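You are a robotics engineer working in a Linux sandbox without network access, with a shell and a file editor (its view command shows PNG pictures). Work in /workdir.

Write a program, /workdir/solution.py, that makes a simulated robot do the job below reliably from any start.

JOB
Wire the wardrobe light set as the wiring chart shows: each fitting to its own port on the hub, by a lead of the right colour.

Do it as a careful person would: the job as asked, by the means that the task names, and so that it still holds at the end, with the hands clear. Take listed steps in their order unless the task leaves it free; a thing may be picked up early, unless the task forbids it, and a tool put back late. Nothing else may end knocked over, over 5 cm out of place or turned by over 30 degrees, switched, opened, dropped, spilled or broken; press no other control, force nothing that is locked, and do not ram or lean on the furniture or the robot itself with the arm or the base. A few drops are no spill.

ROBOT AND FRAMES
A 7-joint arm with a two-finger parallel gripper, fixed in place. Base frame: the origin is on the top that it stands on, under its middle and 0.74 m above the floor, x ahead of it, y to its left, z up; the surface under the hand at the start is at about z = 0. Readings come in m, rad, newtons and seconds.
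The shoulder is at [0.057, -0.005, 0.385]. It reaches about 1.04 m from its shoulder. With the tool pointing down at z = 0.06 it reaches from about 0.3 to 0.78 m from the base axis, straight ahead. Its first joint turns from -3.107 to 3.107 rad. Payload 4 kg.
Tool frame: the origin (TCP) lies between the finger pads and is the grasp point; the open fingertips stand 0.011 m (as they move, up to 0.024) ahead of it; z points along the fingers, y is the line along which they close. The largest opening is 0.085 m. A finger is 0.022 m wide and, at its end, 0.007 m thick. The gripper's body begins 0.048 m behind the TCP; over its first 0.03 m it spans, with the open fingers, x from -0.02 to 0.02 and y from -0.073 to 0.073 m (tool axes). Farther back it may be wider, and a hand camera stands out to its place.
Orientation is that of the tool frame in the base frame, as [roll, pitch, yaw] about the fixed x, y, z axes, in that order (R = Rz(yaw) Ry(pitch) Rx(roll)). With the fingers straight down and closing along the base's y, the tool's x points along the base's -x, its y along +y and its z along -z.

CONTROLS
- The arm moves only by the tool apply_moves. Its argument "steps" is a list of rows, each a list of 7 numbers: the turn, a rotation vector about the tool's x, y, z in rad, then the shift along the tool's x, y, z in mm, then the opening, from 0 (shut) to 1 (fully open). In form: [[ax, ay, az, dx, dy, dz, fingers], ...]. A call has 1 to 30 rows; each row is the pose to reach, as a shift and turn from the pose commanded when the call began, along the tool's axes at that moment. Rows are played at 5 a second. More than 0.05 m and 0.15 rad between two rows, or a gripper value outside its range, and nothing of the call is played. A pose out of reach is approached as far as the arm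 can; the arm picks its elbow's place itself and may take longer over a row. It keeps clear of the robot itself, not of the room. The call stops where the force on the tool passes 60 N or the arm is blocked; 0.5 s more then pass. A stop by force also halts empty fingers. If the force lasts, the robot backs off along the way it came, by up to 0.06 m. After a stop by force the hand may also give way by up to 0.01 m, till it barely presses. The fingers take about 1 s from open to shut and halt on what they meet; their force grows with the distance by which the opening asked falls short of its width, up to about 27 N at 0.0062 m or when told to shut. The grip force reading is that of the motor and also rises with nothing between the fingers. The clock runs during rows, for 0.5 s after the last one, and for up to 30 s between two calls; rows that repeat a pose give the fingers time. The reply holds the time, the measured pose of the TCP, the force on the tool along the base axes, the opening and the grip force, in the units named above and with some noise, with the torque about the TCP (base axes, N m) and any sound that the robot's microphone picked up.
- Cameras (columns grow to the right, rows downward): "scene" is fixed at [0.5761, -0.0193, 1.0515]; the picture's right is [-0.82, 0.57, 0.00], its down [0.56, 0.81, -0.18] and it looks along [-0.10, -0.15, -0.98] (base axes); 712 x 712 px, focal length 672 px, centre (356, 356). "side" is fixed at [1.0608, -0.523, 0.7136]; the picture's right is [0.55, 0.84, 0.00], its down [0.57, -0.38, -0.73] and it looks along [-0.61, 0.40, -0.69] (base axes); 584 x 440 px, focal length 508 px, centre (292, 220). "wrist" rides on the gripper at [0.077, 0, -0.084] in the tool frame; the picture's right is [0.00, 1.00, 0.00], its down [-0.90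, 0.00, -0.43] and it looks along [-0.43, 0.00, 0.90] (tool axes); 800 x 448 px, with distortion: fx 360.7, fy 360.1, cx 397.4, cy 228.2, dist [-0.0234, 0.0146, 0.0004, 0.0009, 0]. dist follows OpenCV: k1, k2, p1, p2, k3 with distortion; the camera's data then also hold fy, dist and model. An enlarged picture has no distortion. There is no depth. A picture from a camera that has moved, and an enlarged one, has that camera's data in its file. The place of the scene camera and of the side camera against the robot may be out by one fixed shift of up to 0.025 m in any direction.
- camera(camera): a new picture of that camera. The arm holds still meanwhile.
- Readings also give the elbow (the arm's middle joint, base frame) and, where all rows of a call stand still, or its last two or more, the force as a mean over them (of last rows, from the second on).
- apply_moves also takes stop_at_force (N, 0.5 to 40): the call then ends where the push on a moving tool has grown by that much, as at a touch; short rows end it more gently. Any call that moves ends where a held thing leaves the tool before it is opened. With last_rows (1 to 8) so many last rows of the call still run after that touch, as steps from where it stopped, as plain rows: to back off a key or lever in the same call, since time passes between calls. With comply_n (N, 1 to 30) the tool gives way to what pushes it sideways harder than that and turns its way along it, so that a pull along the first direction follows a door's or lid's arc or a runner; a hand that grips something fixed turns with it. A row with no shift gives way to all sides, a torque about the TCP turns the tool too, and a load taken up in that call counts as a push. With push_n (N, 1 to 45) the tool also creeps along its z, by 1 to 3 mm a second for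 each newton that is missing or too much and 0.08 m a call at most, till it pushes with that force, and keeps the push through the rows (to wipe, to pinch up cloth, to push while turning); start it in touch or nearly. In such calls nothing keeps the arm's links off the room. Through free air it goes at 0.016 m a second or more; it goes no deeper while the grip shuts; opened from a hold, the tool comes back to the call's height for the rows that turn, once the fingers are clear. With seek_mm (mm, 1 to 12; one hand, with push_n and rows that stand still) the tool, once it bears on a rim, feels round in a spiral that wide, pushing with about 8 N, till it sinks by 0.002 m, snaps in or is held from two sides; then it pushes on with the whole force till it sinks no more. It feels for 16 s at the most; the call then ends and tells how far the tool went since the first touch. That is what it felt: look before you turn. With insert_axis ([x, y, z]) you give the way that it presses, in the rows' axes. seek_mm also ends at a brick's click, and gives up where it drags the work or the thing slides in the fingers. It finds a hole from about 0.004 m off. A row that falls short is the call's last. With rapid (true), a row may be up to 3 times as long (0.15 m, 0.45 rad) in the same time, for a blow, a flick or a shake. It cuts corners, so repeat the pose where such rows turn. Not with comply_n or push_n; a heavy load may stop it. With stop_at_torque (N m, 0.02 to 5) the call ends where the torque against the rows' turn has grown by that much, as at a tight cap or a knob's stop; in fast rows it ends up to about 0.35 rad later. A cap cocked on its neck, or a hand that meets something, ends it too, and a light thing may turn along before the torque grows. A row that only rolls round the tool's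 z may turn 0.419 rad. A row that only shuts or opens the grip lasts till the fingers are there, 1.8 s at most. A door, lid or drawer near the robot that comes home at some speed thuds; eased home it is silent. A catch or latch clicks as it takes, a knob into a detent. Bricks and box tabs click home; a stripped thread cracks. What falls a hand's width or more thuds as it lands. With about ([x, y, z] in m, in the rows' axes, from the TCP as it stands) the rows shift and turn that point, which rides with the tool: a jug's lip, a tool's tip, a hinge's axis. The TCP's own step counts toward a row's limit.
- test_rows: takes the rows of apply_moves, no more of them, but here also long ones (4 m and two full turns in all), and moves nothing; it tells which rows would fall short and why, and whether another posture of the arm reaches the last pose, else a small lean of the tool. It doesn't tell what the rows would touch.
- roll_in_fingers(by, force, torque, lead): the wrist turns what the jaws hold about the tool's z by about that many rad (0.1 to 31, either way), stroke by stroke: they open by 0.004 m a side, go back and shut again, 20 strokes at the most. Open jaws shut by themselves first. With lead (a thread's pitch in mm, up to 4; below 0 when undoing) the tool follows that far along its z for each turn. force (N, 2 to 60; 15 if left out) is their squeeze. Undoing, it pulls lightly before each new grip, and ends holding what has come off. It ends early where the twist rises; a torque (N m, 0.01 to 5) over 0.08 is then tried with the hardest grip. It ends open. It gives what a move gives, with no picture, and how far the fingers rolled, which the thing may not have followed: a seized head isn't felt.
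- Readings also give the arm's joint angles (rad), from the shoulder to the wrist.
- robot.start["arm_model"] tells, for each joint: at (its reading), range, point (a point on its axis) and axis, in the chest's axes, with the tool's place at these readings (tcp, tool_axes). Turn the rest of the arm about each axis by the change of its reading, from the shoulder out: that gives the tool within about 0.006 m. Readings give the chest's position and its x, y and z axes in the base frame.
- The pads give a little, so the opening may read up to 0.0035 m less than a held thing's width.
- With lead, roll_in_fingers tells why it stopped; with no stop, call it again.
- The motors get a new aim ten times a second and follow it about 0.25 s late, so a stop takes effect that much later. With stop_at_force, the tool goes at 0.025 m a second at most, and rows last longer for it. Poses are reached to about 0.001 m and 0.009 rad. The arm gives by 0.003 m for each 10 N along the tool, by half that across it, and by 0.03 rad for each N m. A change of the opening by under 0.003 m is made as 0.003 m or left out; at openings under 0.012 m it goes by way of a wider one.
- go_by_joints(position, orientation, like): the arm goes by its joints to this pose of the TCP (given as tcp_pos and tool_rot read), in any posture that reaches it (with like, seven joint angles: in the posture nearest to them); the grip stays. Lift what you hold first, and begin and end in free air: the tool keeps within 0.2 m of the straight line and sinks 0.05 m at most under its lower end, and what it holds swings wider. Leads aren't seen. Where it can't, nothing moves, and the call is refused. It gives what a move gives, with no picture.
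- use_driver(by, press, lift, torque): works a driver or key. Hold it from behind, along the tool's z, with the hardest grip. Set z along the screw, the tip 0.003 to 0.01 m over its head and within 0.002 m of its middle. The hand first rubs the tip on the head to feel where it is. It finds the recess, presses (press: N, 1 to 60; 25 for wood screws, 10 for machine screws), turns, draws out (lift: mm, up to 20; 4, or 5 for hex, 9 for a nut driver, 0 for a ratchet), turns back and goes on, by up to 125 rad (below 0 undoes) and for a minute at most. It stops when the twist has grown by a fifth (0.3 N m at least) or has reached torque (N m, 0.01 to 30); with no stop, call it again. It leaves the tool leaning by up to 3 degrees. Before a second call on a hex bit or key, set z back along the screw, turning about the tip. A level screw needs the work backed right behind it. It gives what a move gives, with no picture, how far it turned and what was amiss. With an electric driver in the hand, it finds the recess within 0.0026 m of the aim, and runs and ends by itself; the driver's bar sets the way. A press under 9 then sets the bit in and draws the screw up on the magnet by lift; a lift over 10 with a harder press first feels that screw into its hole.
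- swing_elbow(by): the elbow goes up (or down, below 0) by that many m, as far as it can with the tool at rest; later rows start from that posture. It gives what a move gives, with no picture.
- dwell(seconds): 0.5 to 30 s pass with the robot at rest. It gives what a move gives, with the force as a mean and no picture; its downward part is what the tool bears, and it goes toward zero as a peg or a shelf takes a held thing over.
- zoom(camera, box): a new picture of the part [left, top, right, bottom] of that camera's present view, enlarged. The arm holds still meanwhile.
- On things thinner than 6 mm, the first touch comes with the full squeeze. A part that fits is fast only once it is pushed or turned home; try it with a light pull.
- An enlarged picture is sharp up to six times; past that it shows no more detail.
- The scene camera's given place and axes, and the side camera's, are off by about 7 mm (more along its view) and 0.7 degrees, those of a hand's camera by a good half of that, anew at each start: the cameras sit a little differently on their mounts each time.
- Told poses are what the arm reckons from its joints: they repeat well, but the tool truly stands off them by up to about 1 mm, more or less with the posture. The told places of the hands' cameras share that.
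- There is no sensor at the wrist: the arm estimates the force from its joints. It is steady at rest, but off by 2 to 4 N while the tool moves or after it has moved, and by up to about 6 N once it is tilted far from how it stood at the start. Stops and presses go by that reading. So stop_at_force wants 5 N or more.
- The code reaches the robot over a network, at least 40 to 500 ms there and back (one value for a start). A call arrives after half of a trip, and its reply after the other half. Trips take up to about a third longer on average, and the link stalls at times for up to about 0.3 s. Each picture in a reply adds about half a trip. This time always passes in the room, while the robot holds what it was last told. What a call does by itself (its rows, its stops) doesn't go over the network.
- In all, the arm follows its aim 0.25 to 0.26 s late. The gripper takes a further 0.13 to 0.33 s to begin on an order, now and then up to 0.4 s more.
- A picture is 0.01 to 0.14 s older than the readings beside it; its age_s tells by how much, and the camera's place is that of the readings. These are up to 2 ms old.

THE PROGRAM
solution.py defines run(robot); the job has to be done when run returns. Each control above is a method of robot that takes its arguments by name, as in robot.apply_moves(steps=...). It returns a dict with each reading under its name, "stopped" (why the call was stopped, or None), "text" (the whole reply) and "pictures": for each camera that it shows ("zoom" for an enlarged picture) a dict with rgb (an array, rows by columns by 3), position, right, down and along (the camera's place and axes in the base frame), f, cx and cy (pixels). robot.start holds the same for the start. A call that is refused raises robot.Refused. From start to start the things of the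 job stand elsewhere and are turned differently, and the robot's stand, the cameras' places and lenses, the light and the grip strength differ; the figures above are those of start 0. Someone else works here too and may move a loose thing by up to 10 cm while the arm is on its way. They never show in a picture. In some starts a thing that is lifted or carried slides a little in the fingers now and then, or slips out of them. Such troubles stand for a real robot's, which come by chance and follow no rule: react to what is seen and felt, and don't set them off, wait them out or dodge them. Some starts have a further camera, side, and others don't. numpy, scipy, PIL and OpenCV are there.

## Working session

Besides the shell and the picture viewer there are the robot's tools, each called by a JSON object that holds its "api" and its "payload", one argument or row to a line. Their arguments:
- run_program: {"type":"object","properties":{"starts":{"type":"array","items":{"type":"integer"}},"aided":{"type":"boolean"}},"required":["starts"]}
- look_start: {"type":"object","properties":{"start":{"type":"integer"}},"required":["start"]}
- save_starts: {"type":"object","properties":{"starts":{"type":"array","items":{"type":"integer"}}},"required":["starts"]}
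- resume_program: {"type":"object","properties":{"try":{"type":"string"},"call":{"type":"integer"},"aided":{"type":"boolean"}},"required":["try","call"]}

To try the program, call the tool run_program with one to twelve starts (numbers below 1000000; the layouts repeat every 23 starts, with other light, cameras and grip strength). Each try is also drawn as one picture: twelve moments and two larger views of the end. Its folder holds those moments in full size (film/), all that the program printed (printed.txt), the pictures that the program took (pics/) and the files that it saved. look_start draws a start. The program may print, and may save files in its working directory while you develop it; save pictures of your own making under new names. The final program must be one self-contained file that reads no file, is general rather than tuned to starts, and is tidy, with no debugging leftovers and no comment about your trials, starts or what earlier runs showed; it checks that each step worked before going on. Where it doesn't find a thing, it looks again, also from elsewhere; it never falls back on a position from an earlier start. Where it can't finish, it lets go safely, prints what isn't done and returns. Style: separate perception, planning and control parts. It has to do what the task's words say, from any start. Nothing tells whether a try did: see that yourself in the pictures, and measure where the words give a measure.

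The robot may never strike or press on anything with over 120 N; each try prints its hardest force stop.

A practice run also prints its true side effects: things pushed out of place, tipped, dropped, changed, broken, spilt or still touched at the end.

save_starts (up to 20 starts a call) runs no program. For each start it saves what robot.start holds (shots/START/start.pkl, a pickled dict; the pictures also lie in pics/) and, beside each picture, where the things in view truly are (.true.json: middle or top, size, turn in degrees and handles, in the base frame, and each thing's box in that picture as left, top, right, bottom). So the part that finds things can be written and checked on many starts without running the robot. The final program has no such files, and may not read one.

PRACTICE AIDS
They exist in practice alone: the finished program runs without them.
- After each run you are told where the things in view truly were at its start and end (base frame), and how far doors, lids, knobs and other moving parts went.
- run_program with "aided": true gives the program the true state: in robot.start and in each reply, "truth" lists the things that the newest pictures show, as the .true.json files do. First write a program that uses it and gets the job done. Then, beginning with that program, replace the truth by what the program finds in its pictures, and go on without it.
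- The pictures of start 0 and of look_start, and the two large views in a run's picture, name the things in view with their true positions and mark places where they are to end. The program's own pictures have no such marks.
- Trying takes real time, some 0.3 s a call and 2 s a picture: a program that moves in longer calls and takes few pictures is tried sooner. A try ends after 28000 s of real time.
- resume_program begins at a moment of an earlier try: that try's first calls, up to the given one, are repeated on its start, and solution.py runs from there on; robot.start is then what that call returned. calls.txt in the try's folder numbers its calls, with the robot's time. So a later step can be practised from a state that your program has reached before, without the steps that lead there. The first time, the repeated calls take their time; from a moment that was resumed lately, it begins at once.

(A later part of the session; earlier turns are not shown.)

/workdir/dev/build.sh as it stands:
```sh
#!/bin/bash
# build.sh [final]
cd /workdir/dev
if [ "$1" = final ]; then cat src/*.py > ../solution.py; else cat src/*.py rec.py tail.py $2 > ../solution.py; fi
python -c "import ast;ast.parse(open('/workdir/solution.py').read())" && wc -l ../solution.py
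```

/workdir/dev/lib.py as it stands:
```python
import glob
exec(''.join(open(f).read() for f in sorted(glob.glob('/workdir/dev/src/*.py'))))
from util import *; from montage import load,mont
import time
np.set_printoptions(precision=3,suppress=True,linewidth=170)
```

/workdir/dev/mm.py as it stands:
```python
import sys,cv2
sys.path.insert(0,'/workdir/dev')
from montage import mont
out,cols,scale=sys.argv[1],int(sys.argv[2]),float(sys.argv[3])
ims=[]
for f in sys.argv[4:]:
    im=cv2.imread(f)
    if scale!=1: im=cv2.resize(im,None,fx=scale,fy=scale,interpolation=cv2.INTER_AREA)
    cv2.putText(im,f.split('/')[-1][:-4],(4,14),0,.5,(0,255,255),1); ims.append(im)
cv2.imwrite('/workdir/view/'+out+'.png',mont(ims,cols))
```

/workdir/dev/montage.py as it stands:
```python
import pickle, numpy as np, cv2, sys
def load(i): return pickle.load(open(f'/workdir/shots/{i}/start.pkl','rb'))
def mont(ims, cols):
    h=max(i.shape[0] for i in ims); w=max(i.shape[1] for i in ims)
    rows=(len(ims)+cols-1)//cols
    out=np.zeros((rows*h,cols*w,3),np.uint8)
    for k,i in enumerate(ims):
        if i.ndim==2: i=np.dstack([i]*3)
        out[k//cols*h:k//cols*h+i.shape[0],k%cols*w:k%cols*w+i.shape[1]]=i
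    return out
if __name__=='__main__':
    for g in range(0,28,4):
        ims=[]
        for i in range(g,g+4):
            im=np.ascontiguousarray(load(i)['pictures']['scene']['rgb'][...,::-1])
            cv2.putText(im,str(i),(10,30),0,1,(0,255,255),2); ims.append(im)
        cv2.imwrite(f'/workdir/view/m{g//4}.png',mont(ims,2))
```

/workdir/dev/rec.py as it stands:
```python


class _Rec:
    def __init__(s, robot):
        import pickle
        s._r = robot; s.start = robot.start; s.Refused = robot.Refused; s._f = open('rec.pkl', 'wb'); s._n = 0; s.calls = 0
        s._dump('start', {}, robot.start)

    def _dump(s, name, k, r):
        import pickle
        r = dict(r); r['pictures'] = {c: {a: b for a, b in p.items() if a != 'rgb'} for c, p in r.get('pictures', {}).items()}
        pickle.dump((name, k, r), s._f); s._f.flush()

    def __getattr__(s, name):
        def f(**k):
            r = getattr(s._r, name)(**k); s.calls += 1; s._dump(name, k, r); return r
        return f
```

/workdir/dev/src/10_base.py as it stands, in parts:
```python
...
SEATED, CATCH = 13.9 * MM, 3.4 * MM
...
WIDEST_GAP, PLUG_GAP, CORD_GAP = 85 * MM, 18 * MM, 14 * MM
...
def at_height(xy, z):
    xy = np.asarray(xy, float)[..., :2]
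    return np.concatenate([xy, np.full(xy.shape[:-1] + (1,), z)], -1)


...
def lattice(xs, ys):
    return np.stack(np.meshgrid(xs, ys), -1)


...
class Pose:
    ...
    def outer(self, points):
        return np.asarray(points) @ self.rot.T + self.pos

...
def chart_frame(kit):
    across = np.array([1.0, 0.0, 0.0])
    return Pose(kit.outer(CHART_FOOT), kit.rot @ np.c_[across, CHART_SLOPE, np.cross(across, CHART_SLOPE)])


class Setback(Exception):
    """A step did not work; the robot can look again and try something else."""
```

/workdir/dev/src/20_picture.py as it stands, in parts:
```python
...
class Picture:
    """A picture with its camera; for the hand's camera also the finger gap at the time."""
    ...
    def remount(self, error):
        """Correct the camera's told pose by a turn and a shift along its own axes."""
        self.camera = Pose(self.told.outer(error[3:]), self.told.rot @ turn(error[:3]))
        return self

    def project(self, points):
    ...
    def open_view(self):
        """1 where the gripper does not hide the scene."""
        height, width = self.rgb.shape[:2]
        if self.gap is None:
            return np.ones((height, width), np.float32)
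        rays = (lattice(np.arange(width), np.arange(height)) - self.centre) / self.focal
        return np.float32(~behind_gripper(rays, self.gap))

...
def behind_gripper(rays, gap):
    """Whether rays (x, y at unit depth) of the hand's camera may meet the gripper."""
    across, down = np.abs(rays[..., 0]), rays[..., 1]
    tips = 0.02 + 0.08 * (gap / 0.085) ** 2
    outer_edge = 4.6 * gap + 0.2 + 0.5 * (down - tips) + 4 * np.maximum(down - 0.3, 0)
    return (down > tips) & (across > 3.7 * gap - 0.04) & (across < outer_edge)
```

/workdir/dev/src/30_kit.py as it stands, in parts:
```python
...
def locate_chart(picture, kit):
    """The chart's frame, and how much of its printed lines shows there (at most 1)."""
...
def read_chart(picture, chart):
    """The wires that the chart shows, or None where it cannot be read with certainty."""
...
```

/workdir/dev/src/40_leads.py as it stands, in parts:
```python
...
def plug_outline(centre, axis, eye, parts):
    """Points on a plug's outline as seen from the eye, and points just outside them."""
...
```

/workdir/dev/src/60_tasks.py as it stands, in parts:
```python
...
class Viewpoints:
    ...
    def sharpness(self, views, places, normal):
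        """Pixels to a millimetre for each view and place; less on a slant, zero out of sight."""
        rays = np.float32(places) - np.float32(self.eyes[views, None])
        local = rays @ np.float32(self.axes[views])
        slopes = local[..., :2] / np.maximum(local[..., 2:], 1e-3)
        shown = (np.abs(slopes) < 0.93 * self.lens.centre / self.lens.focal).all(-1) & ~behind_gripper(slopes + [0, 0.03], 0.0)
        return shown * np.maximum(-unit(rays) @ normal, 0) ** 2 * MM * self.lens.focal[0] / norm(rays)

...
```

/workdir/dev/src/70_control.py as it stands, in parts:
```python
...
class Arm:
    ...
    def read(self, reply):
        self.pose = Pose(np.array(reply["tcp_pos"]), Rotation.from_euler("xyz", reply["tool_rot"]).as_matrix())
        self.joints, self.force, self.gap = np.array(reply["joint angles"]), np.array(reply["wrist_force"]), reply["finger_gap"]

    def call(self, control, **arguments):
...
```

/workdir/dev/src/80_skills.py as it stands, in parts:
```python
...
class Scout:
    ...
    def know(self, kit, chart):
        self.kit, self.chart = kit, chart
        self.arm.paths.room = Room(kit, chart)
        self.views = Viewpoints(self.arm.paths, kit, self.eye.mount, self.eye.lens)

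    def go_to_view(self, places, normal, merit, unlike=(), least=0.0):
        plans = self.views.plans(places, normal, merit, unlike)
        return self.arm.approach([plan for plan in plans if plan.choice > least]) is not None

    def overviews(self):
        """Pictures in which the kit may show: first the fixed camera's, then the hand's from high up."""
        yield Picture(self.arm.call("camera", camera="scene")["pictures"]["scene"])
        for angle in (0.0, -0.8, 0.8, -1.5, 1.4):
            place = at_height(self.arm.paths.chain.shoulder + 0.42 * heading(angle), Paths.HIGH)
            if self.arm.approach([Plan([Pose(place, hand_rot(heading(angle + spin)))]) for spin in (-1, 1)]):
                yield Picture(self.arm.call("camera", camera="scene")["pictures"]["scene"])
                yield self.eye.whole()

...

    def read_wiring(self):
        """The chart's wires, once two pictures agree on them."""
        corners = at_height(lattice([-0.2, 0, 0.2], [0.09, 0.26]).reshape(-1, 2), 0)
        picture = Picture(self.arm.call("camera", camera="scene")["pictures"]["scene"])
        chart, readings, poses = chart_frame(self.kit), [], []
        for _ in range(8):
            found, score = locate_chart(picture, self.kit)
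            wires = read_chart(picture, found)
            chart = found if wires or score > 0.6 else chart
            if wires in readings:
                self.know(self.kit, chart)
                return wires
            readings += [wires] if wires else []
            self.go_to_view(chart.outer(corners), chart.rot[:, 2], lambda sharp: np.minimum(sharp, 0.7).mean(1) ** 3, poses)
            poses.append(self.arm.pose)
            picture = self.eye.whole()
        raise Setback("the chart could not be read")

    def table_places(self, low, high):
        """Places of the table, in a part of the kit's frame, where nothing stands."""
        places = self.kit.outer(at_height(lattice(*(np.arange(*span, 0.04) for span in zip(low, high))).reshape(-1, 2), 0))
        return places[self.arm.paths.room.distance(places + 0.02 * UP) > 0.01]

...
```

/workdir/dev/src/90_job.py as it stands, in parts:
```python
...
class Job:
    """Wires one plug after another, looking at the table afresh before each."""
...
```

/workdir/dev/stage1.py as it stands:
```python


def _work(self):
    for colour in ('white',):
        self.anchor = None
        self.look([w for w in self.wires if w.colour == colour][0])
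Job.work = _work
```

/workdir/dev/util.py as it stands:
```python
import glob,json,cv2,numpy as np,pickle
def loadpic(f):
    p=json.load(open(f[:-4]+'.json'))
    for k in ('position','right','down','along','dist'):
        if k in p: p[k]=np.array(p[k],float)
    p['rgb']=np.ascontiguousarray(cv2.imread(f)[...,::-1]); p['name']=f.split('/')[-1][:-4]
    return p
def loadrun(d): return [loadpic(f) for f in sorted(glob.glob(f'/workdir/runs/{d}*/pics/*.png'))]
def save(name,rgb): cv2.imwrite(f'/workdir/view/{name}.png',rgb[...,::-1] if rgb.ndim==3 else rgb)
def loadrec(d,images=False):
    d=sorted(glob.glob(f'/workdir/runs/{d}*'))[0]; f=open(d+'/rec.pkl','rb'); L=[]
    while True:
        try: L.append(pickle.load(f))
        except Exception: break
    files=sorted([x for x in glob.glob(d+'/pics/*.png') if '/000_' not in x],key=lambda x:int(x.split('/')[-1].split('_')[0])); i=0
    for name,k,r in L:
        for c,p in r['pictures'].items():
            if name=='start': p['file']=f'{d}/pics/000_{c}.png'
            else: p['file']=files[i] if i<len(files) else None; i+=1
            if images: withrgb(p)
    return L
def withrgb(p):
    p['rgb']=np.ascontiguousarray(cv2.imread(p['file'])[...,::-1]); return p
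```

```bash
cd /workdir/runs; cat 012_start0/log.txt; tail -22 012_start3/log.txt; ls 012_start0/pics; cd ../dev; python mm.py a 3 0.6 ../runs/012_start0/pics/0[0-9][0-9]_wrist.png
```

```text
[3 5s] kit [ 0.44  -0.322  0.   ] 0.99
[5 8s] kit [ 0.433 -0.309  0.   ] 0.78
[5 8s] calib 1 11 [ 0.432  -0.3069  0.0001] [-2.1714  3.2261  3.3921  0.6658 -1.4761  1.9016] 0.04
[7 12s] calib 2 7 [ 0.4376 -0.3086  0.    ] [-1.594   5.8033  4.6437  0.0481  3.7853  4.4621] 0.03
[9 16s] calib 3 7 [ 0.4387 -0.3083 -0.0002] [-2.7312  8.5751  0.8937 -0.584   2.9349  4.3002] 0.04
[11 19s] calib 4 8 [ 0.4388 -0.3081 -0.0002] [-2.4489  8.493   0.6558 -0.4286  2.9518  4.5685] 0.04
[13 23s] calib 5 10 [ 0.4386 -0.3081 -0.0003] [-1.4137  8.0062  0.2506 -0.3733  3.1702  4.7069] 0.05
[14 28s] chart [ 0.0004  0.1802 -0.    ] 0.94
[14 28s] read 1b 3w 0r 5w 2b 4w
[15 36s] chart [0.002 0.169 0.   ] 0.39
[15 36s] read None
[16 46s] chart [0.002 0.169 0.   ] 0.38
[16 46s] read None
[17 54s] chart [0.002 0.169 0.   ] 0.39
[17 54s] read None
[18 62s] chart [0.002 0.169 0.   ] 0.39
[18 62s] read None
[19 71s] chart [0.002 0.169 0.   ] 0.38
[19 71s] read None
[20 80s] chart [0.002 0.169 0.   ] 0.38
[20 80s] read None
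[21 91s] chart [0.002 0.169 0.   ] 0.39
[21 91s] read None
[22 94s] END
[6 12s] calib 1 9 [ 0.249  -0.1232 -0.    ] [-0.3965  0.0985 -0.0061  0.6202  0.9763 -1.6414] 0.03
[8 15s] calib 2 10 [ 0.2479 -0.1212 -0.0001] [-0.313   1.2309  0.917  -2.036   0.6106 -2.3096] 0.04
[10 18s] calib 3 8 [ 0.2475 -0.1212  0.    ] [-0.2903  1.      1.5866 -2.1903  0.8226 -2.5431] 0.06
[13 24s] calib 4 9 [ 0.2475 -0.1213 -0.0001] [ 0.1995  1.2576  2.3388 -2.2395  1.0806 -2.7818] 0.06
[16 30s] calib 5 11 [ 0.2474 -0.1214 -0.0001] [ 0.0125  1.1353  2.1999 -2.2339  1.0719 -2.8647] 0.05
[17 36s] chart [-0.0692  0.1458 -0.    ] 0.56
[17 36s] read None
[19 47s] chart [-0.0508  0.1682 -0.    ] 0.90
[19 47s] read 1b 3w 0r 5w 2b 4w
[21 58s] chart [-0.0508  0.1682 -0.    ] 0.57
[21 58s] read None
[23 68s] chart [-0.0476  0.121  -0.    ] 0.31
[23 69s] read None
[25 78s] chart [-0.0516  0.1682  0.    ] 0.70
[25 79s] read None
[27 89s] chart [-0.0508  0.1682 -0.    ] 0.67
[27 89s] read None
[29 99s] chart [-0.0508  0.1674 -0.    ] 0.77
[29 99s] read None
[32 111s] chart [-0.0516  0.1674 -0.    ] 0.56
[32 111s] read None
[34 117s] END
000_scene.json
000_scene.png
000_side.json
000_side.png
000_wrist.json
000_wrist.png
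003_scene.json
003_scene.png
005_wrist.json
005_wrist.png
008_wrist.json
008_wrist.png
010_wrist.json
010_wrist.png
013_wrist.json
013_wrist.png
016_wrist.json
016_wrist.png
017_scene.json
017_scene.png
018_wrist.json
018_wrist.png
019_wrist.json
019_wrist.png
021_wrist.json
021_wrist.png
023_wrist.json
023_wrist.png
025_wrist.json
025_wrist.png
026_wrist.json
026_wrist.png
028_wrist.json
028_wrist.png
030_wrist.json
030_wrist.png
```

View /workdir/view/a.png

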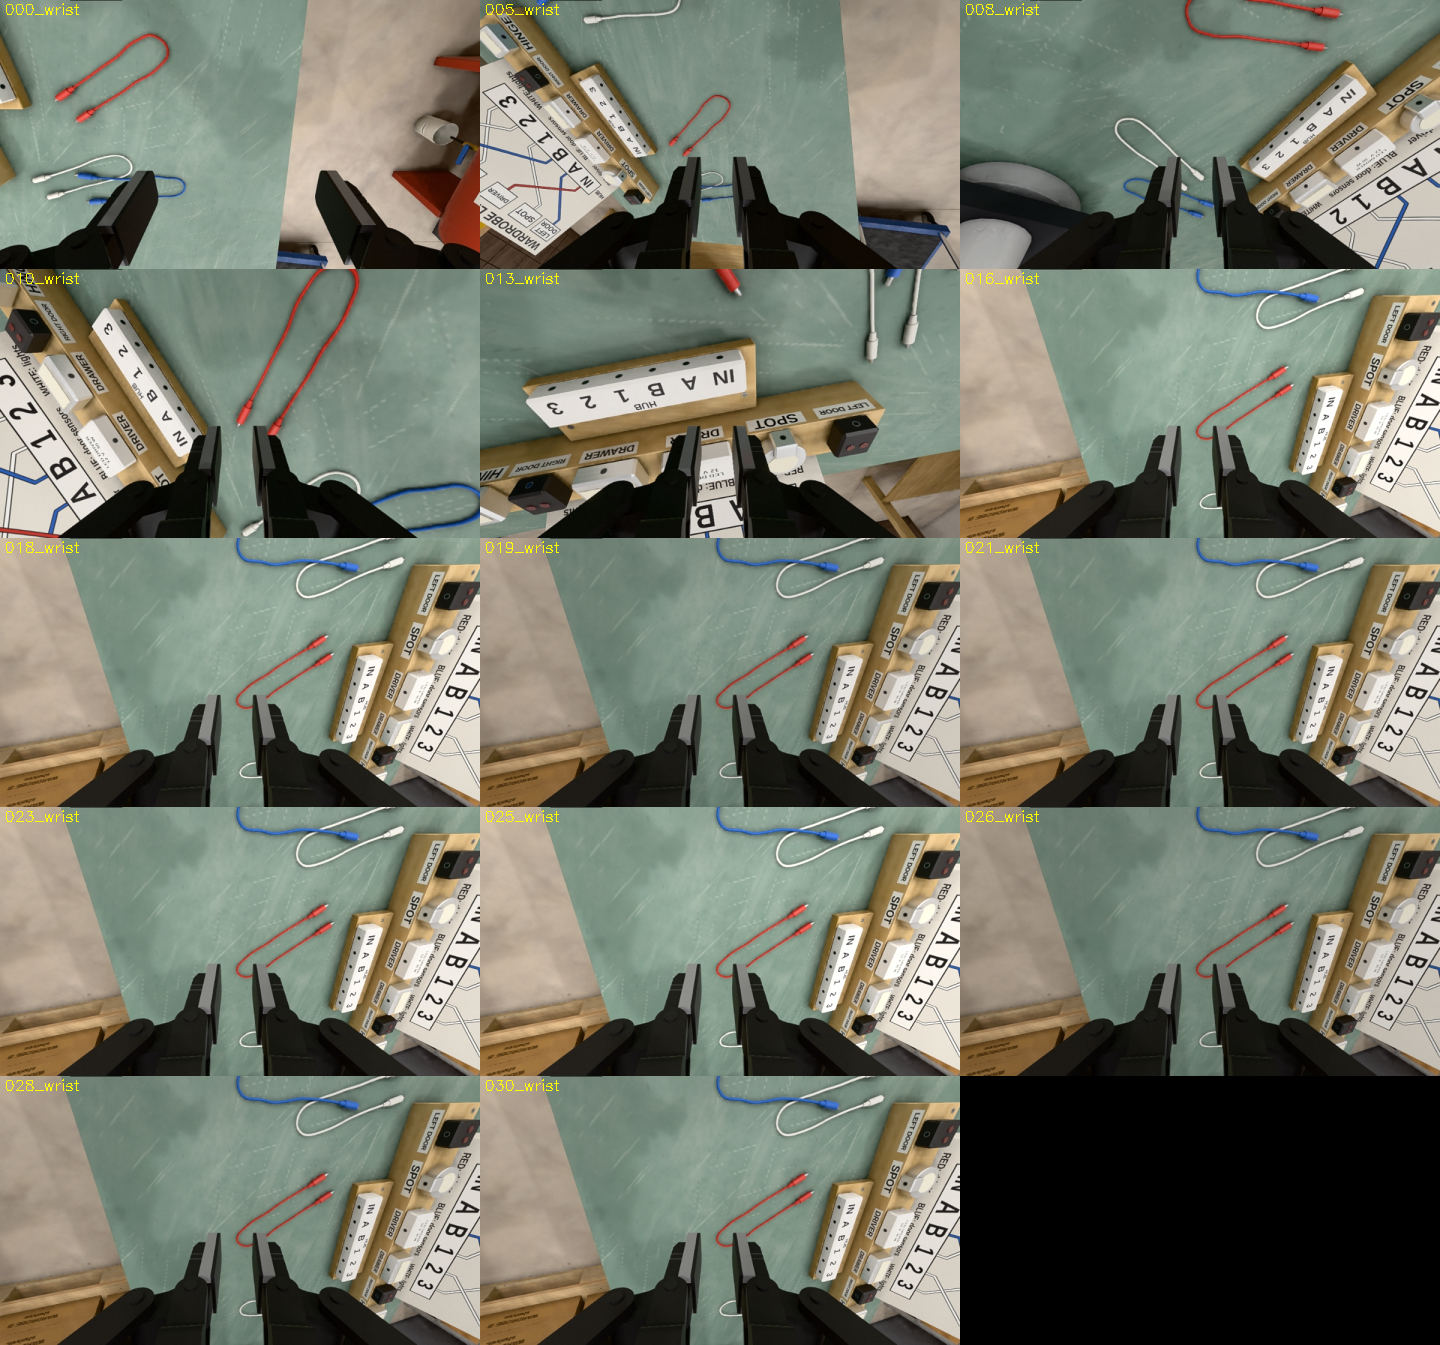

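```bash
cd /workdir/dev; python - <<'E'
s=open('src/20_picture.py').read()
a=s.index('    tips = 0.02')
s=s[:a]+'''    tips = 0.06 + 0.04 * (gap / WIDEST_GAP) ** 2
    outer_edge = 4.6 * gap + np.where(down < 0.29, 0.08 + 0.42 * down, 1.3 * down - 0.03)
    return (down > tips) & (across > 2.8 * gap - 0.04) & (across < outer_edge)

'''
open('src/20_picture.py','w').write(s)
s=open('src/60_tasks.py').read()
s=s.replace("~behind_gripper(slopes + [0, 0.03], 0.0)","~behind_gripper(slopes * [0.7, 1] + [0, 0.03], 0.0)")
open('src/60_tasks.py','w').write(s)
s=open('src/80_skills.py').read()
a=s.index('    def read_wiring'); b=s.index('    def table_places')
s=s[:a]+'''    def read_wiring(self):
        """Find the chart and read its wires, from one side after another until they are certain."""
        def merit(sharp):
            return np.minimum(sharp, 0.6).mean(1) * (sharp > 0.15).mean(1) ** 6

        drawing = at_height(lattice(np.linspace(-0.2, 0.2, 9), [0.11, 0.18, 0.25]).reshape(-1, 2), 0)
        poses = []
        for _ in range(8):
            chart = self.chart or chart_frame(self.kit)
            self.go_to_view(chart.outer(drawing), chart.rot[:, 2], merit, poses)
            poses.append(self.arm.pose)
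            for take_picture in (self.eye.whole, self.overview):
                picture = take_picture()
                chart, score = locate_chart(picture, self.kit)
                wires = read_chart(picture, chart)
                if wires or score > 0.6:
                    self.know(self.kit, self.chart if self.chart and picture.gap is None else chart)
                if wires:
                    return wires
        raise Setback("the chart could not be read")

'''+s[b:]
s=s.replace('''    def overviews(self):''','''    def overview(self):
        return Picture(self.arm.call("camera", camera="scene")["pictures"]["scene"])

    def overviews(self):''').replace('''yield Picture(self.arm.call("camera", camera="scene")["pictures"]["scene"])''','yield self.overview()')
open('src/80_skills.py','w').write(s)
E
python - <<'E'
from lib import *
ims=[]
for run,idx in (('012_start0',9),('012_start0',0)):
    L=loadrec(run); d=withrgb(L[idx][2]['pictures']['wrist']); p=Picture(d,.018 if idx else .085)
    im=np.uint8(p.rgb).copy(); m=np.uint8(p.open_view()); im[cv2.morphologyEx(m,cv2.MORPH_GRADIENT,np.ones((3,3)))>0]=(255,255,0); ims.append(cv2.resize(im,None,fx=.7,fy=.7))
save('a',mont(ims,2))
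E
./build.sh stage1.py
```

```text
1905 ../solution.py
```

View /workdir/view/a.png

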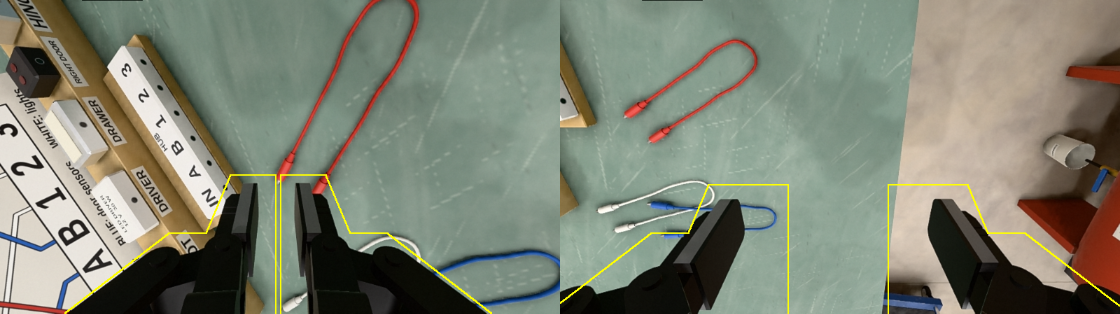

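```bash
cd /workdir/dev; sed -i 's/1.3 \* down - 0.03)/1.3 * down)/' src/20_picture.py; cat > limit.py <<'E'


_recover = Job.recover
def _limited(self):
    _recover(self); self.n = getattr(self, 'n', 0) + 1
    if self.n >= 4: Job.PATIENCE = 0
Job.recover = _limited
E
./build.sh limit.py
```

```text
1905 ../solution.py
```

{"api": "run_program", "payload": {
  "starts": [0]
}}

```text
start 0: the program ran to its end; ended at 1222 s after 652 calls; force stops 0; side effects: none; picture: runs/013_start0/film.png
truly, at the start (base frame, m): blue lead middle [0.738, -0.147, 0.003]; blue plug middle [0.771, -0.255, 0.006], turned -175.0 degrees; blue plug middle [0.707, -0.258, 0.006], turned 171.0 degrees; white lead middle [0.701, -0.24, 0.002]; white plug middle [0.755, -0.337, 0.006], turned -164.0 degrees; white plug middle [0.713, -0.35, 0.006], turned -164.0 degrees; red lead middle [0.507, -0.139, 0.002]; red plug middle [0.581, -0.223, 0.006], turned -150.0 degrees; red plug middle [0.543, -0.245, 0.006], turned -150.0 degrees; white lead middle [0.254, -0.148, 0.002]; white plug middle [0.246, -0.259, 0.006], turned 165.0 degrees; white plug middle [0.203, -0.247, 0.006], turned 165.0 degrees; blue lead middle [0.154, -0.228, 0.002]; blue plug middle [0.182, -0.336, 0.006], turned -177.0 degrees; blue plug middle [0.138, -0.339, 0.006], turned -177.0 degrees; white lead middle [-0.026, -0.2, 0.002]
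truly, at the end (base frame, m): blue lead middle [0.356, -0.252, 0.028]; blue plug middle [0.459, -0.293, 0.033], turned 175.0 degrees; blue plug middle [0.29, -0.386, 0.075], turned 180.0 degrees; white lead middle [0.531, -0.253, 0.041]; white plug middle [0.423, -0.296, 0.032], turned 179.0 degrees; white plug middle [0.58, -0.386, 0.075], turned -180.0 degrees; red lead middle [0.464, -0.273, 0.06]; red plug middle [0.48, -0.387, 0.076], turned 9.0 degrees; red plug middle [0.525, -0.297, 0.033], turned 180.0 degrees; white lead middle [0.276, -0.257, 0.024]; white plug middle [0.389, -0.297, 0.032], turned -180.0 degrees; white plug middle [0.212, -0.387, 0.074], turned -179.0 degrees; blue lead middle [0.581, -0.26, 0.027]; blue plug middle [0.491, -0.292, 0.035], turned 179.0 degrees; blue plug middle [0.664, -0.387, 0.075], turned -178.0 degrees; white lead middle [0.327, -0.261, 0.033]
SPOT to 1 (white): the fingers met something on the way down
DRIVER to IN (red): the hand did not arrive (stopped in row 8: the held thing left the tool; the commanded pose is now the measured one)
DRIVER to IN (red): the plug sits too badly in the fingers
while letting go: the arm has no way on from here
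DRIVER to IN (red): the arm has no way on from here
while letting go: the arm has no way on from here
DRIVER to IN (red): the arm has no way on from here
DRIVER to IN (red): the arm has no way on from here
Done: every fitting is wired to its port.
```

```bash
cd /workdir/runs; grep -v -e calib -e '\] kit' 013_start0/log.txt | cut -c1-330 | sed 's/, /,/g' | head -120
```

```text
[15 28s] chart [-0.0004  0.1666 -0.    ] 1.00
[15 28s] read 1b 3w 0r 5w 2b 4w
[32 57s] scene white views 5 [([-273,41],360,True),([-316,28],360,True),([418,-7],356,True),([382,-33],356,True),([233,-61],356,True),([192,-51],360,True)]
[36 62s] piece white True [ 0.2456 -0.2569  0.0069] moved [-1.8 -1.2  1.4] axis [-0.2574 -0.966   0.0244] clutter 0.00
[43 68s] took pitch 0.0 gap 0.0109 [-2.9  0.  19.4] z 0.0263 [ 0.4 -1.   0.6]
[46 84s] held [-2.9  0.  19.4] 0.007 -> [-4.8 -0.2 21.8] 0.036
[51 91s] held [-4.8 -0.2 21.8] 0.036 -> [-5.5 -0.6 23. ] 0.045
[51 91s] line_up 2 roll 0.00 hole [-0.4  0.3  0.3]
[56 103s] wiggle None [ 0.2  0.9 -1. ] F [ 1.3 -6.9 -2.8]
[60 109s] press 0.0109 [-0.2,1.0,-0.1] F[2,-12,1] s0 | [-0.4,4.1,0.1] F[1,-13,0] s0 | [-0.4,5.4,-0.5] F[1,-20,1] s1 | [-0.4,5.4,-0.6] F[1,-1,0] s1
[63 112s] gap -1.0
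[63 112s] ADVANCED HINGE to 2 (white) [4] {'snap': 1}
[66 116s] scene white views 1 [([49,-250],368,True),([-276,43],348,False),([336,-291],52,False),([336,-328],52,False),([52,5],368,True)]
[68 121s] posture True [-1.44  0.28 -1.67  1.74  0.28  1.43 -1.17]
[72 125s] piece white True [ 0.3899 -0.0582  0.0061] moved [ 0.5 -1.1  0.6] axis [-0.6119  0.7909 -0.0008] clutter 0.00
[76 129s] took pitch 0.0 gap 0.0109 [-3.2 -0.  19. ] z 0.0251 [0.1 0.6 0.8]
[79 142s] held [-3.2 -0.  19. ] -0.004 -> [-4.4 -0.5 22.5] 0.047
[79 142s] line_up HINGE roll 0.00 hole [-0.7 -0.  -0. ]
[81 149s] wiggle None [-0.1  0.2 -1.6] F [  3.2 -11.1  -4.3]
[85 155s] press 0.0109 [0.1,1.4,-0.4] F[3,-14,0] s1 | [-0.1,2.4,-0.1] F[3,-19,0] s1 | [0.0,6.6,-0.5] F[3,-19,0] s2 | [0.0,6.6,-0.5] F[0,-2,0] s2
[88 158s] gap 0.1
[88 158s] ADVANCED HINGE to 2 (white) [4,11] {'snap': 2}
[107 188s] scene blue views 6 [([-267,-53],364,True),([299,30],368,True),([255,26],364,True),([-332,-52],364,True)]
[113 198s] piece blue True [ 0.1818 -0.3348  0.0068] moved [-1.   0.1  1.3] axis [ 0.0435 -0.9971 -0.063 ] clutter 0.01
[120 213s] took pitch -0.12 gap 0.0109 [-3.5  0.  20.4] z 0.027 [ 1.8 -0.3  0.2]
[123 231s] held [-3.5  0.  20.4] -0.117 -> [-6.6 -0.4 24.4] -0.011
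[128 238s] held [-6.6 -0.4 24.4] -0.011 -> [-6.4 -0.2 25.1] 0.009
[128 238s] line_up A roll 0.00 hole [-0.3  0.2  0.2]
[133 250s] wiggle None [-0.6 -0.  -1.1] F [ 1.3 -9.8 -1.8]
[138 259s] press 0.0109 [0.4,2.1,-0.7] F[2,-12,-1] s2 | [0.2,3.0,-0.3] F[2,-18,0] s2 | [0.3,3.7,-0.5] F[3,-23,1] s2 | [0.3,5.5,-0.3] F[2,-24,-1] s2 | [0.4,5.5,-0.3] F[-1,1,0] s2
[141 262s] gap 1.6
[141 262s] ADVANCED LEFT DOOR to A (blue) [1,4,11] {'snap': 2}
[144 266s] scene blue views 1 [([57,-300],380,True),([-46,-1],380,True)]
[146 275s] posture True [-1.06  0.69 -2.01  1.78 -2.52 -1.68  1.44]
[150 279s] piece blue True [ 0.3826 -0.0095  0.0052] moved [ 0.7 -1.6 -0.3] axis [-0.7466  0.6652  0.0104] clutter 0.00
[157 284s] took pitch 0.0 gap 0.0109 [-3.2  0.  18.9] z 0.0241 [-0.1  0.5  1.4]
[160 305s] held [-3.2  0.  18.9] -0.008 -> [-4.5 -0.6 22.7] 0.035
[160 305s] line_up LEFT DOOR roll -0.08 hole [-0.1  0.3  0.3]
[165 318s] wiggle None [-0.5 -0.3 -2.7] F [-1.1 -8.  -2.7]
[170 327s] press 0.0109 [0.4,2.1,-1.0] F[1,-12,-1] s2 | [0.3,2.9,-0.9] F[1,-17,-2] s2 | [0.2,3.7,-1.1] F[2,-21,-2] s2 | [0.0,7.5,-1.2] F[5,-23,-3] s3 | [0.0,7.5,-1.3] F[1,0,-1] s3
[173 329s] gap -1.8
[173 329s] ADVANCED LEFT DOOR to A (blue) [1,4,6,11] {'snap': 3}
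[188 354s] scene blue views 5 [([-266,-49],368,True),([-331,-52],372,True),([-52,-2],360,True),([-222,89],356,True)]
[193 361s] piece blue True [ 0.7698 -0.2542  0.0048] moved [ 0.2  0.4 -0.7] axis [ 0.0964 -0.9945 -0.0419] clutter 0.00
[200 366s] took pitch -0.34 gap 0.0109 [-2.6  0.  23.3] z 0.0263 [-1.3 -0.1  1. ]
[203 383s] held [-2.6  0.  23.3] -0.339 -> [-4.9 -0.4 26.1] -0.275
[203 383s] line_up B roll 0.00 hole [0.1 0.2 0.4]
[208 395s] wiggle None [-0.5  0.7  0.2] F [-2.2 -6.1 -1.9]
[213 404s] press 0.0109 [0.3,1.3,1.2] F[-1,-12,-1] s3 | [0.0,2.6,0.8] F[0,-16,3] s3 | [0.2,3.5,0.7] F[0,-20,3] s3 | [-0.1,6.8,0.8] F[-1,-21,2] s3 | [-0.3,6.9,0.8] F[2,-1,0] s3
[216 407s] gap 1.5
[216 407s] ADVANCED RIGHT DOOR to B (blue) [1,2,4,6,11] {'snap': 3}
[219 412s] scene blue views 1 [([41,-322],372,True),([-59,-4],116,False),([-276,116],4,False),([-23,-4],372,True)]
[221 420s] posture True [-1.1   0.3  -1.58  1.71  0.3   1.44 -1.48]
[225 424s] piece blue True [0.3978 0.0128 0.0054] moved [ 0.9 -1.1 -0.1] axis [-0.5709  0.8208  0.0209] clutter 0.00
[229 428s] took pitch 0.0 gap 0.0109 [-3.  -0.  18.8] z 0.0241 [-0.5 -0.9  0. ]
[232 444s] held [-3.  -0.  18.8] -0.005 -> [-3.8 -0.2 20.4] 0.023
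[232 444s] line_up RIGHT DOOR roll 0.00 hole [-0.6 -0.  -0. ]
[236 453s] wiggle None [-0.1  2.  -1.6] F [-1.3 -6.  -1.6]
[238 456s] press 0.0109 [-0.1,4.4,-0.2] F[-2,-8,0] s4 | [-0.2,4.5,-0.2] F[0,0,0] s4
[241 458s] gap -1.3
[241 458s] ADVANCED RIGHT DOOR to B (blue) [1,2,4,6,10,11] {'snap': 4}
[262 492s] scene white views 6 [([-274,41],364,True),([-317,29],364,True),([418,-8],360,True),([382,-32],360,True),([40,-5],360,True),([198,82],360,True)]
[268 501s] piece white True [ 0.7119 -0.3484  0.0049] moved [-1.1  0.8 -0.6] axis [ 0.2872 -0.9571 -0.0393] clutter 0.00
[272 509s] take SETBACK the fingers met something on the way down
[272 509s] advance SETBACK the fingers met something on the way down
[288 535s] scene white views 4 [([417,-7],356,True),([-274,43],368,True),([-316,29],368,True),([381,-34],356,True),([336,-288],56,False),([336,-328],204,False),([55,-2],336,False),([269,122],4,False)]
[293 542s] piece white True [ 0.7537 -0.3359  0.0056] moved [-0.6  0.7  0.1] axis [ 0.2899 -0.9564 -0.0344] clutter 0.00
[300 547s] took pitch -0.24 gap 0.0109 [-3.3  0.  21.9] z 0.0263 [1.4 0.4 0.1]
[303 565s] held [-3.3  0.  21.9] -0.240 -> [-5.1 -0.1 24.2] -0.177
[303 565s] line_up 1 roll 0.00 hole [-0.2  0.1  0.1]
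[308 580s] wiggle None [-0.3  0.5 -0.4] F [-1.7 -8.  -0.4]
[311 586s] press 0.0109 [0.1,1.2,0.2] F[-1,-13,1] s4 | [-0.3,5.4,0.0] F[-3,-14,-1] s5 | [-0.4,5.5,0.0] F[0,-1,-1] s5
[314 588s] gap -1.3
[314 588s] ADVANCED SPOT to 1 (white) [1,2,3,4,6,10,11] {'snap': 5}
[317 593s] scene white views 1 [([123,-312],372,True),([336,-291],48,False),([336,-326],48,False),([61,-1],212,False),([291,128],4,False),([25,-1],372,True)]
[319 600s] posture True [-1.07  0.68 -2.1   1.84 -2.56 -1.67  1.3 ]
[323 603s] piece white True [0.3178 0.0021 0.0064] moved [ 1.7 -1.9  0.9] axis [-0.7047  0.7094  0.0131] clutter 0.00
[330 608s] took pitch 0.0 gap 0.0109 [-2.3 -0.  18.9] z 0.0252 [-0.3 -0.2 -0.6]
[333 629s] held [-2.3 -0.  18.9] -0.005 -> [-2.8 -0.5 21.7] 0.034
[333 629s] line_up SPOT roll 0.00 hole [-0.2  0.2  0.3]
[338 641s] wiggle None [ 0.2 -0.2 -1.4] F [-0.2 -7.1 -0.1]
[342 649s] press 0.0109 [-0.1,1.0,-0.1] F[1,-13,2] s5 | [0.2,1.8,-0.1] F[2,-18,2] s5 | [0.1,5.1,-0.2] F[1,-18,0] s6 | [0.2,6.3,-0.4] F[-1,3,0] s6
[345 652s] gap -1.5
[345 652s] ADVANCED SPOT to 1 (white) [1,2,3,4,6,7,10,11] {'snap': 6}
[360 677s] scene white views 5 [([382,-34],356,True),([418,-8],356,True),([-123,73],344,True),([246,74],348,True),([55,-2],348,True),([247,93],364,True),([19,-2],352,True),([-123,90],356,True)]
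[361 686s] posture True [-2.56  0.7  -1.93  1.72  0.66  1.69  2.83]
[365 690s] piece white True [ 0.0552 -0.2748  0.0065] moved [-1.5 -0.5  1. ] axis [ 0.5762 -0.817   0.0213] clutter 0.00
[372 695s] took pitch 0.0 gap 0.0109 [-3.  -0.  18.8] z 0.0253 [ 0.3 -0.6 -0.5]
[375 717s] held [-3.  -0.  18.8] 0.007 -> [-4.9 -0.7 21.3] 0.046
[375 717s] line_up 3 roll 0.00 hole [-0.3  0.  -0. ]
[380 730s] wiggle None [ 0.   0.3 -0.9] F [ 1.1 -8.3  0.4]
[384 738s] press 0.0109 [-0.3,1.2,0.0] F[1,-12,1] s6 | [0.0,4.4,-0.1] F[1,-14,2] s6 | [0.0,6.1,0.1] F[0,-21,0] s7 | [-0.1,6.0,0.0] F[0,-1,-1] s7
[387 741s] gap -2.0
[387 741s] ADVANCED DRAWER to 3 (white) [1,2,3,4,5,6,7,10,11] {'snap': 7}
[390 746s] scene white views 1 [([108,-230],368,True),([43,-9],380,True),([240,105],380,True),([7,-9],316,True),([-193,104],4,False),([80,-9],368,True)]
[395 754s] piece white True [ 0.3296 -0.0795  0.0061] moved [-0.  -0.7  0.6] axis [-0.9082  0.4183 -0.017 ] clutter 0.00
[402 759s] took pitch -0.12 gap 0.0109 [-3.7 -0.  20.1] z 0.0257 [0.2 0.4 1.2]
[405 772s] held [-3.7 -0.  20.1] -0.126 -> [-3.8 -0.7 21.6] -0.087
[405 772s] line_up DRAWER roll 0.00 hole [-0.2  0.1  0.1]
[410 787s] wiggle None [-0.1 -0.1 -0.8] F [  1.  -10.6   1.3]
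[414 794s] press 0.0109 [-0.1,0.8,0.2] F[0,-14,1] s7 | [-0.1,1.6,0.0] F[0,-19,4] s7 | [0.0,5.0,0.1] F[-1,-17,1] s8 | [-0.4,5.8,-0.1] F[0,2,1] s8
[417 797s] gap -1.3
[417 797s] ADVANCED DRAWER to 3 (white) [1,2,3,4,5,6,7,9,10,11] {'snap': 8}
[434 824s] scene red views 5 [([-143,-85],368,True),([-103,-68],368,True)]
[439 831s] piece red True [ 0.5433 -0.2409  0.0041] moved [ 1.8 -1.7 -1.4] axis [ 0.4489 -0.8935 -0.0063] clutter 0.00
[446 843s] took pitch 0.0 gap 0.0109 [-3.3 -0.  19.3] z 0.0235 [0.8 0.2 0.4]
[447 853s] advance SETBACK the hand did not arrive (stopped in row 8: the held thing left the tool; the commanded pose is now the measured one)
[463 879s] scene red views 4 [([-246,-89],196,False),([-220,-96],28,False)]
[467 887s] piece red True [ 0.683 -0.219  0.007] moved [-1.  -0.9  1.5] axis [ 0.9993  0.0217 -0.0308] clutter 0.01
[474 895s] took pitch 0.12 gap 0.0113 [-3.9  0.  19.8] z 0.0272 [ 0.4 -1.7  1.7]
[479 932s] held [-3.9  0.  19.8] 0.119 -> [-4.4  0.  21.7] 0.246
[481 936s] held [-4.4  0.  21.7] 0.246 -> [-6.6 -0.2 23.8] 0.376
[481 936s] line_up IN roll 0.00 hole [-0.5  0.5  0.4]
[486 950s] wiggle None [-0.9 -2.9 -0.2] F [ -0.5 -11.4   1.6]
[488 954s] held [-6.6 -0.2 23.8] 0.376 -> [-4.5 -0.4 22. ] 0.494
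[488 954s] line_up SETBACK the plug sits too badly in the fingers
[488 954s] advance SETBACK the plug sits too badly in the fingers
[510 990s] scene red views 6 [([-164,-248],384,False)]
[515 997s] piece red True [ 0.6043 -0.0591  0.0063] moved [0.7 0.3 0.8] axis [-0.639   0.7606 -0.1149] clutter 0.00
[521 1002s] took pitch 0.0 gap 0.0109 [-2.6  0.  19.6] z 0.0261 [ 0.7 -0.6  1.5]
```

View /workdir/runs/013_start0/film.png

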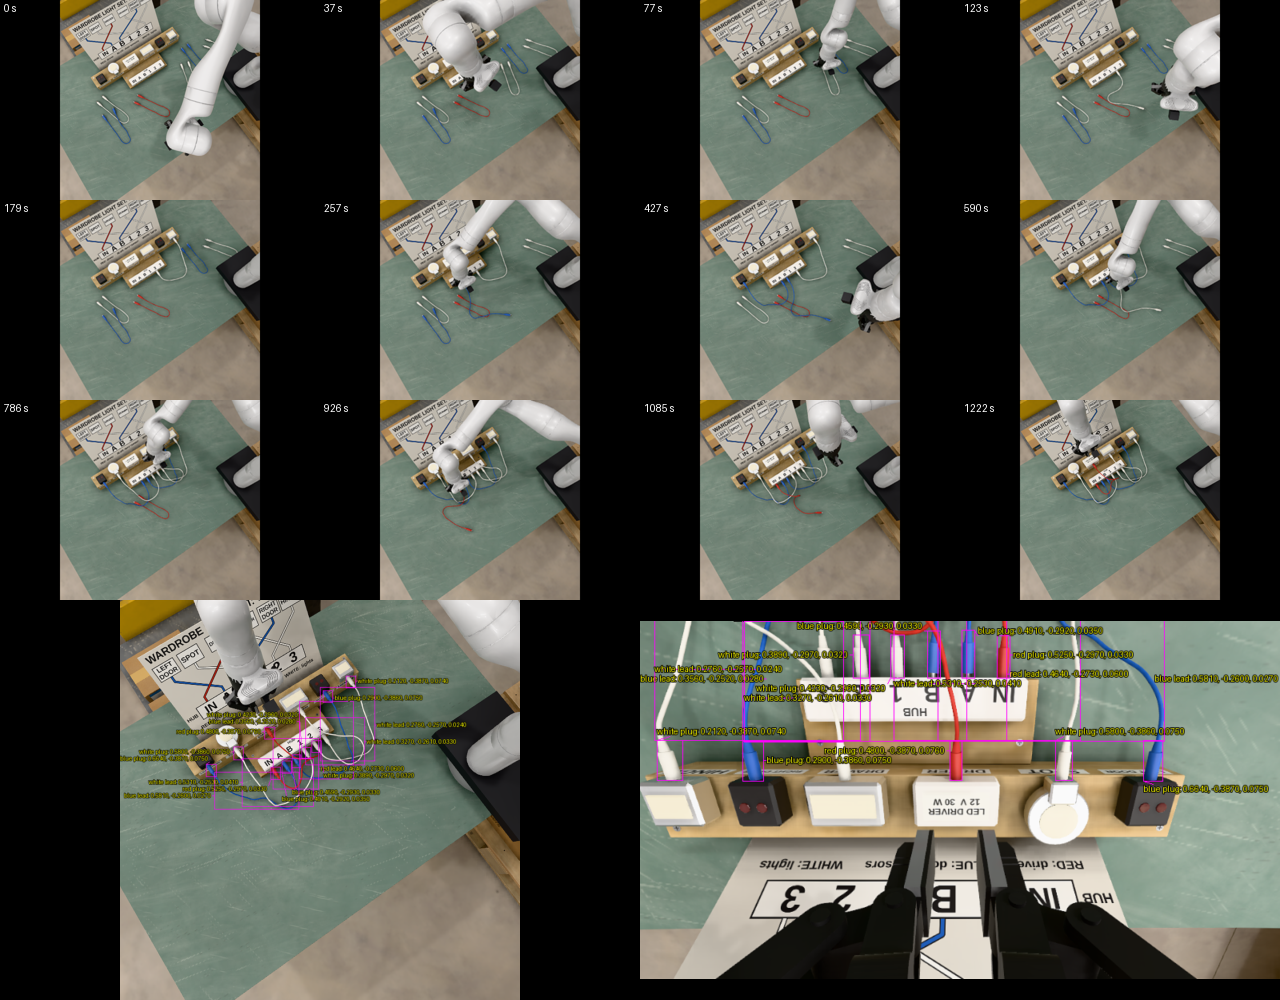

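```bash
cd /workdir/runs; grep -v -e calib -e '\] kit' 013_start0/log.txt | cut -c1-250 | sed 's/, /,/g' | tail -n +121 | grep -v -e ' scene' ; cd ../dev; cat >> util.py <<'E'
def loaddump(d):
    f=open(sorted(glob.glob(f'/workdir/runs/{d}*'))[0]+'/dump.pkl','rb'); L=[]
    while True:
        try: L.append(pickle.load(f))
        except Exception: return L
E
cat >> lib.py <<'E'
class Run:
    def __init__(s,name):
        s.name=name; s.L=loadrec(name); s.D=loaddump(name); c=[k for n,i,k in s.D if n=='calib'][-1]; s.kit=Pose(*c['kit']); s.error=c['error']
    def of(s,name): return [(i,k) for n,i,k in s.D if n==name]
    def state(s,i):
        while 'tcp_pos' not in s.L[i][2]: i-=1
        return s.L[i][2]
    def pose(s,i):
        r=s.state(i); return Pose(np.array(r['tcp_pos']),Rotation.from_euler('xyz',r['tool_rot']).as_matrix())
    def pic(s,i): return Picture(withrgb(dict(list(s.L[i][2]['pictures'].values())[0])),s.state(i)['finger_gap']).remount(s.error)
    def lastpics(s,i,n): return [s.pic(j) for j in [j for j in range(1,i+1) if s.L[j][2]['pictures']][-n:]]
def outlined(p,centre,axis,parts,im=None,col=(255,255,0)):
    im=np.uint8(p.rgb).copy() if im is None else im
    for u,v in p.project(plug_outline(centre,axis,p.camera.pos,parts)[0]): cv2.circle(im,(int(round(u)),int(round(v))),1,col,-1)
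    return im
E
python - <<'E'
from lib import *
R=Run('013'); ims=[]
for i,k in R.of('held')[:9:2]+R.of('held')[-1:]:
    p=R.pic(i); T=Pose(*k['tool']); im=outlined(p,T.outer(k['held'][1]),T.rot@k['held'][2],['pin'],col=(0,255,255)); im=outlined(p,T.outer(k['got'][1]),T.rot@k['got'][2],['pin'],im)
    ims.append(im[:,290:510])
for i,k in R.of('gap')[:6]:
    p=R.pic(i); im=outlined(p,k['mouth']-(SEATED+k['got'])*R.kit.rot[:,1],R.kit.rot[:,1],['body']); ims.append(im[:,290:510])
save('a',mont(ims,6))
E
```

```text
[525 1033s] held [-2.6  0.  19.6] -0.000 -> [-4.  -0.4 22.6] 0.091
[530 1040s] held [-4.  -0.4 22.6] 0.091 -> [-4.1 -0.7 23. ] 0.101
[530 1040s] line_up IN roll 0.00 hole [-0.3  0.4  0.3]
[533 1048s] wiggle None [-0.2  0.3 -1.6] F [ 0.9 -9.9 -0. ]
[538 1057s] press 0.0109 [0.1,1.4,-0.1] F[2,-15,1] s8 | [-0.3,2.4,-0.3] F[4,-20,1] s8 | [0.0,3.9,-0.3] F[3,-23,2] s8 | [0.0,6.5,-0.4] F[3,-26,1] s9 | [0.0,6.5,-0.4] F[2,-3,-1] s9
[541 1059s] gap -1.3
[541 1059s] ADVANCED DRIVER to IN (red) [0,1,2,3,4,5,6,7,9,10,11] {'snap': 9,'thud': 2}
[551 1072s] piece red True [ 0.4156 -0.0462  0.0072] moved [ 2.3 -1.7  1.7] axis [-0.8449  0.5274 -0.0893] clutter 0.00
[556 1076s] took pitch 0.0 gap 0.0109 [-3.6 -0.  19. ] z 0.0264 [ 0.6 -0.6  0.1]
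[556 1076s] advance SETBACK the arm has no way on from here
[577 1103s] piece red False [ 0.4482 -0.0633  0.0115] moved [-0.2 -2.5  9.5] axis [-0.8949  0.4464  0.    ] clutter 0.00
[582 1109s] took pitch 0.0 gap 0.0027 [-0.3  0.  21. ] z 0.0325 [ 0.7  0.4 -0.6]
[585 1124s] ADVANCED DRIVER to IN (red) [0,1,2,3,4,5,6,7,9,10,11] {'snap': 9,'thud': 2}
[595 1144s] piece red True [ 0.5136 -0.0668  0.0102] moved [2.6 1.  4.7] axis [-0.8008  0.4475 -0.3981] clutter 0.00
[595 1144s] take SETBACK the arm has no way on from here
[595 1144s] advance SETBACK the arm has no way on from here
[607 1158s] piece red True [ 0.5137 -0.0667  0.0108] moved [ 1.3 -2.   5.3] axis [-0.7992  0.4464 -0.4024] clutter 0.00
[607 1158s] take SETBACK the arm has no way on from here
[607 1158s] advance SETBACK the arm has no way on from here
[619 1172s] piece red False [ 0.5549 -0.0874  0.027 ] moved [ 0.2 -4.5 25. ] axis [-0.85    0.4907 -0.1915] clutter 0.00
[622 1176s] took pitch 0.0 gap 0.0027 [-0.9 -0.  20.8] z 0.0476 [1.2 1.3 1.1]
[625 1192s] ADVANCED DRIVER to IN (red) [0,1,2,3,4,5,6,7,9,10,11] {'snap': 9,'thud': 2}
[632 1200s] piece red True [ 0.5648 -0.036   0.0065] moved [-1.6 -2.8  1. ] axis [ 0.3433  0.9147 -0.2134] clutter 0.00
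[639 1205s] took pitch 0.0 gap 0.0109 [-3.8 -0.  18.5] z 0.0254 [-1.6  0.6  0.9]
[642 1224s] held [-3.8 -0.  18.5] 0.001 -> [-5.1 -0.5 21.2] 0.071
[642 1224s] line_up DRIVER roll 0.00 hole [-0.3  0.2  0.3]
[644 1232s] wiggle None [-0.3  0.3 -1.7] F [  1.2 -10.   -1. ]
[648 1238s] press 0.0109 [0.3,2.0,-0.5] F[1,-14,-2] s9 | [0.0,3.3,-0.7] F[3,-21,2] s9 | [0.1,7.3,-0.6] F[2,-21,1] s10 | [0.0,7.3,-0.6] F[0,-2,1] s10
[651 1241s] gap -1.4
[651 1241s] ADVANCED DRIVER to IN (red) [0,1,2,3,4,5,6,7,8,9,10,11] {'snap': 10,'thud': 2}
[652 1242s] END
```

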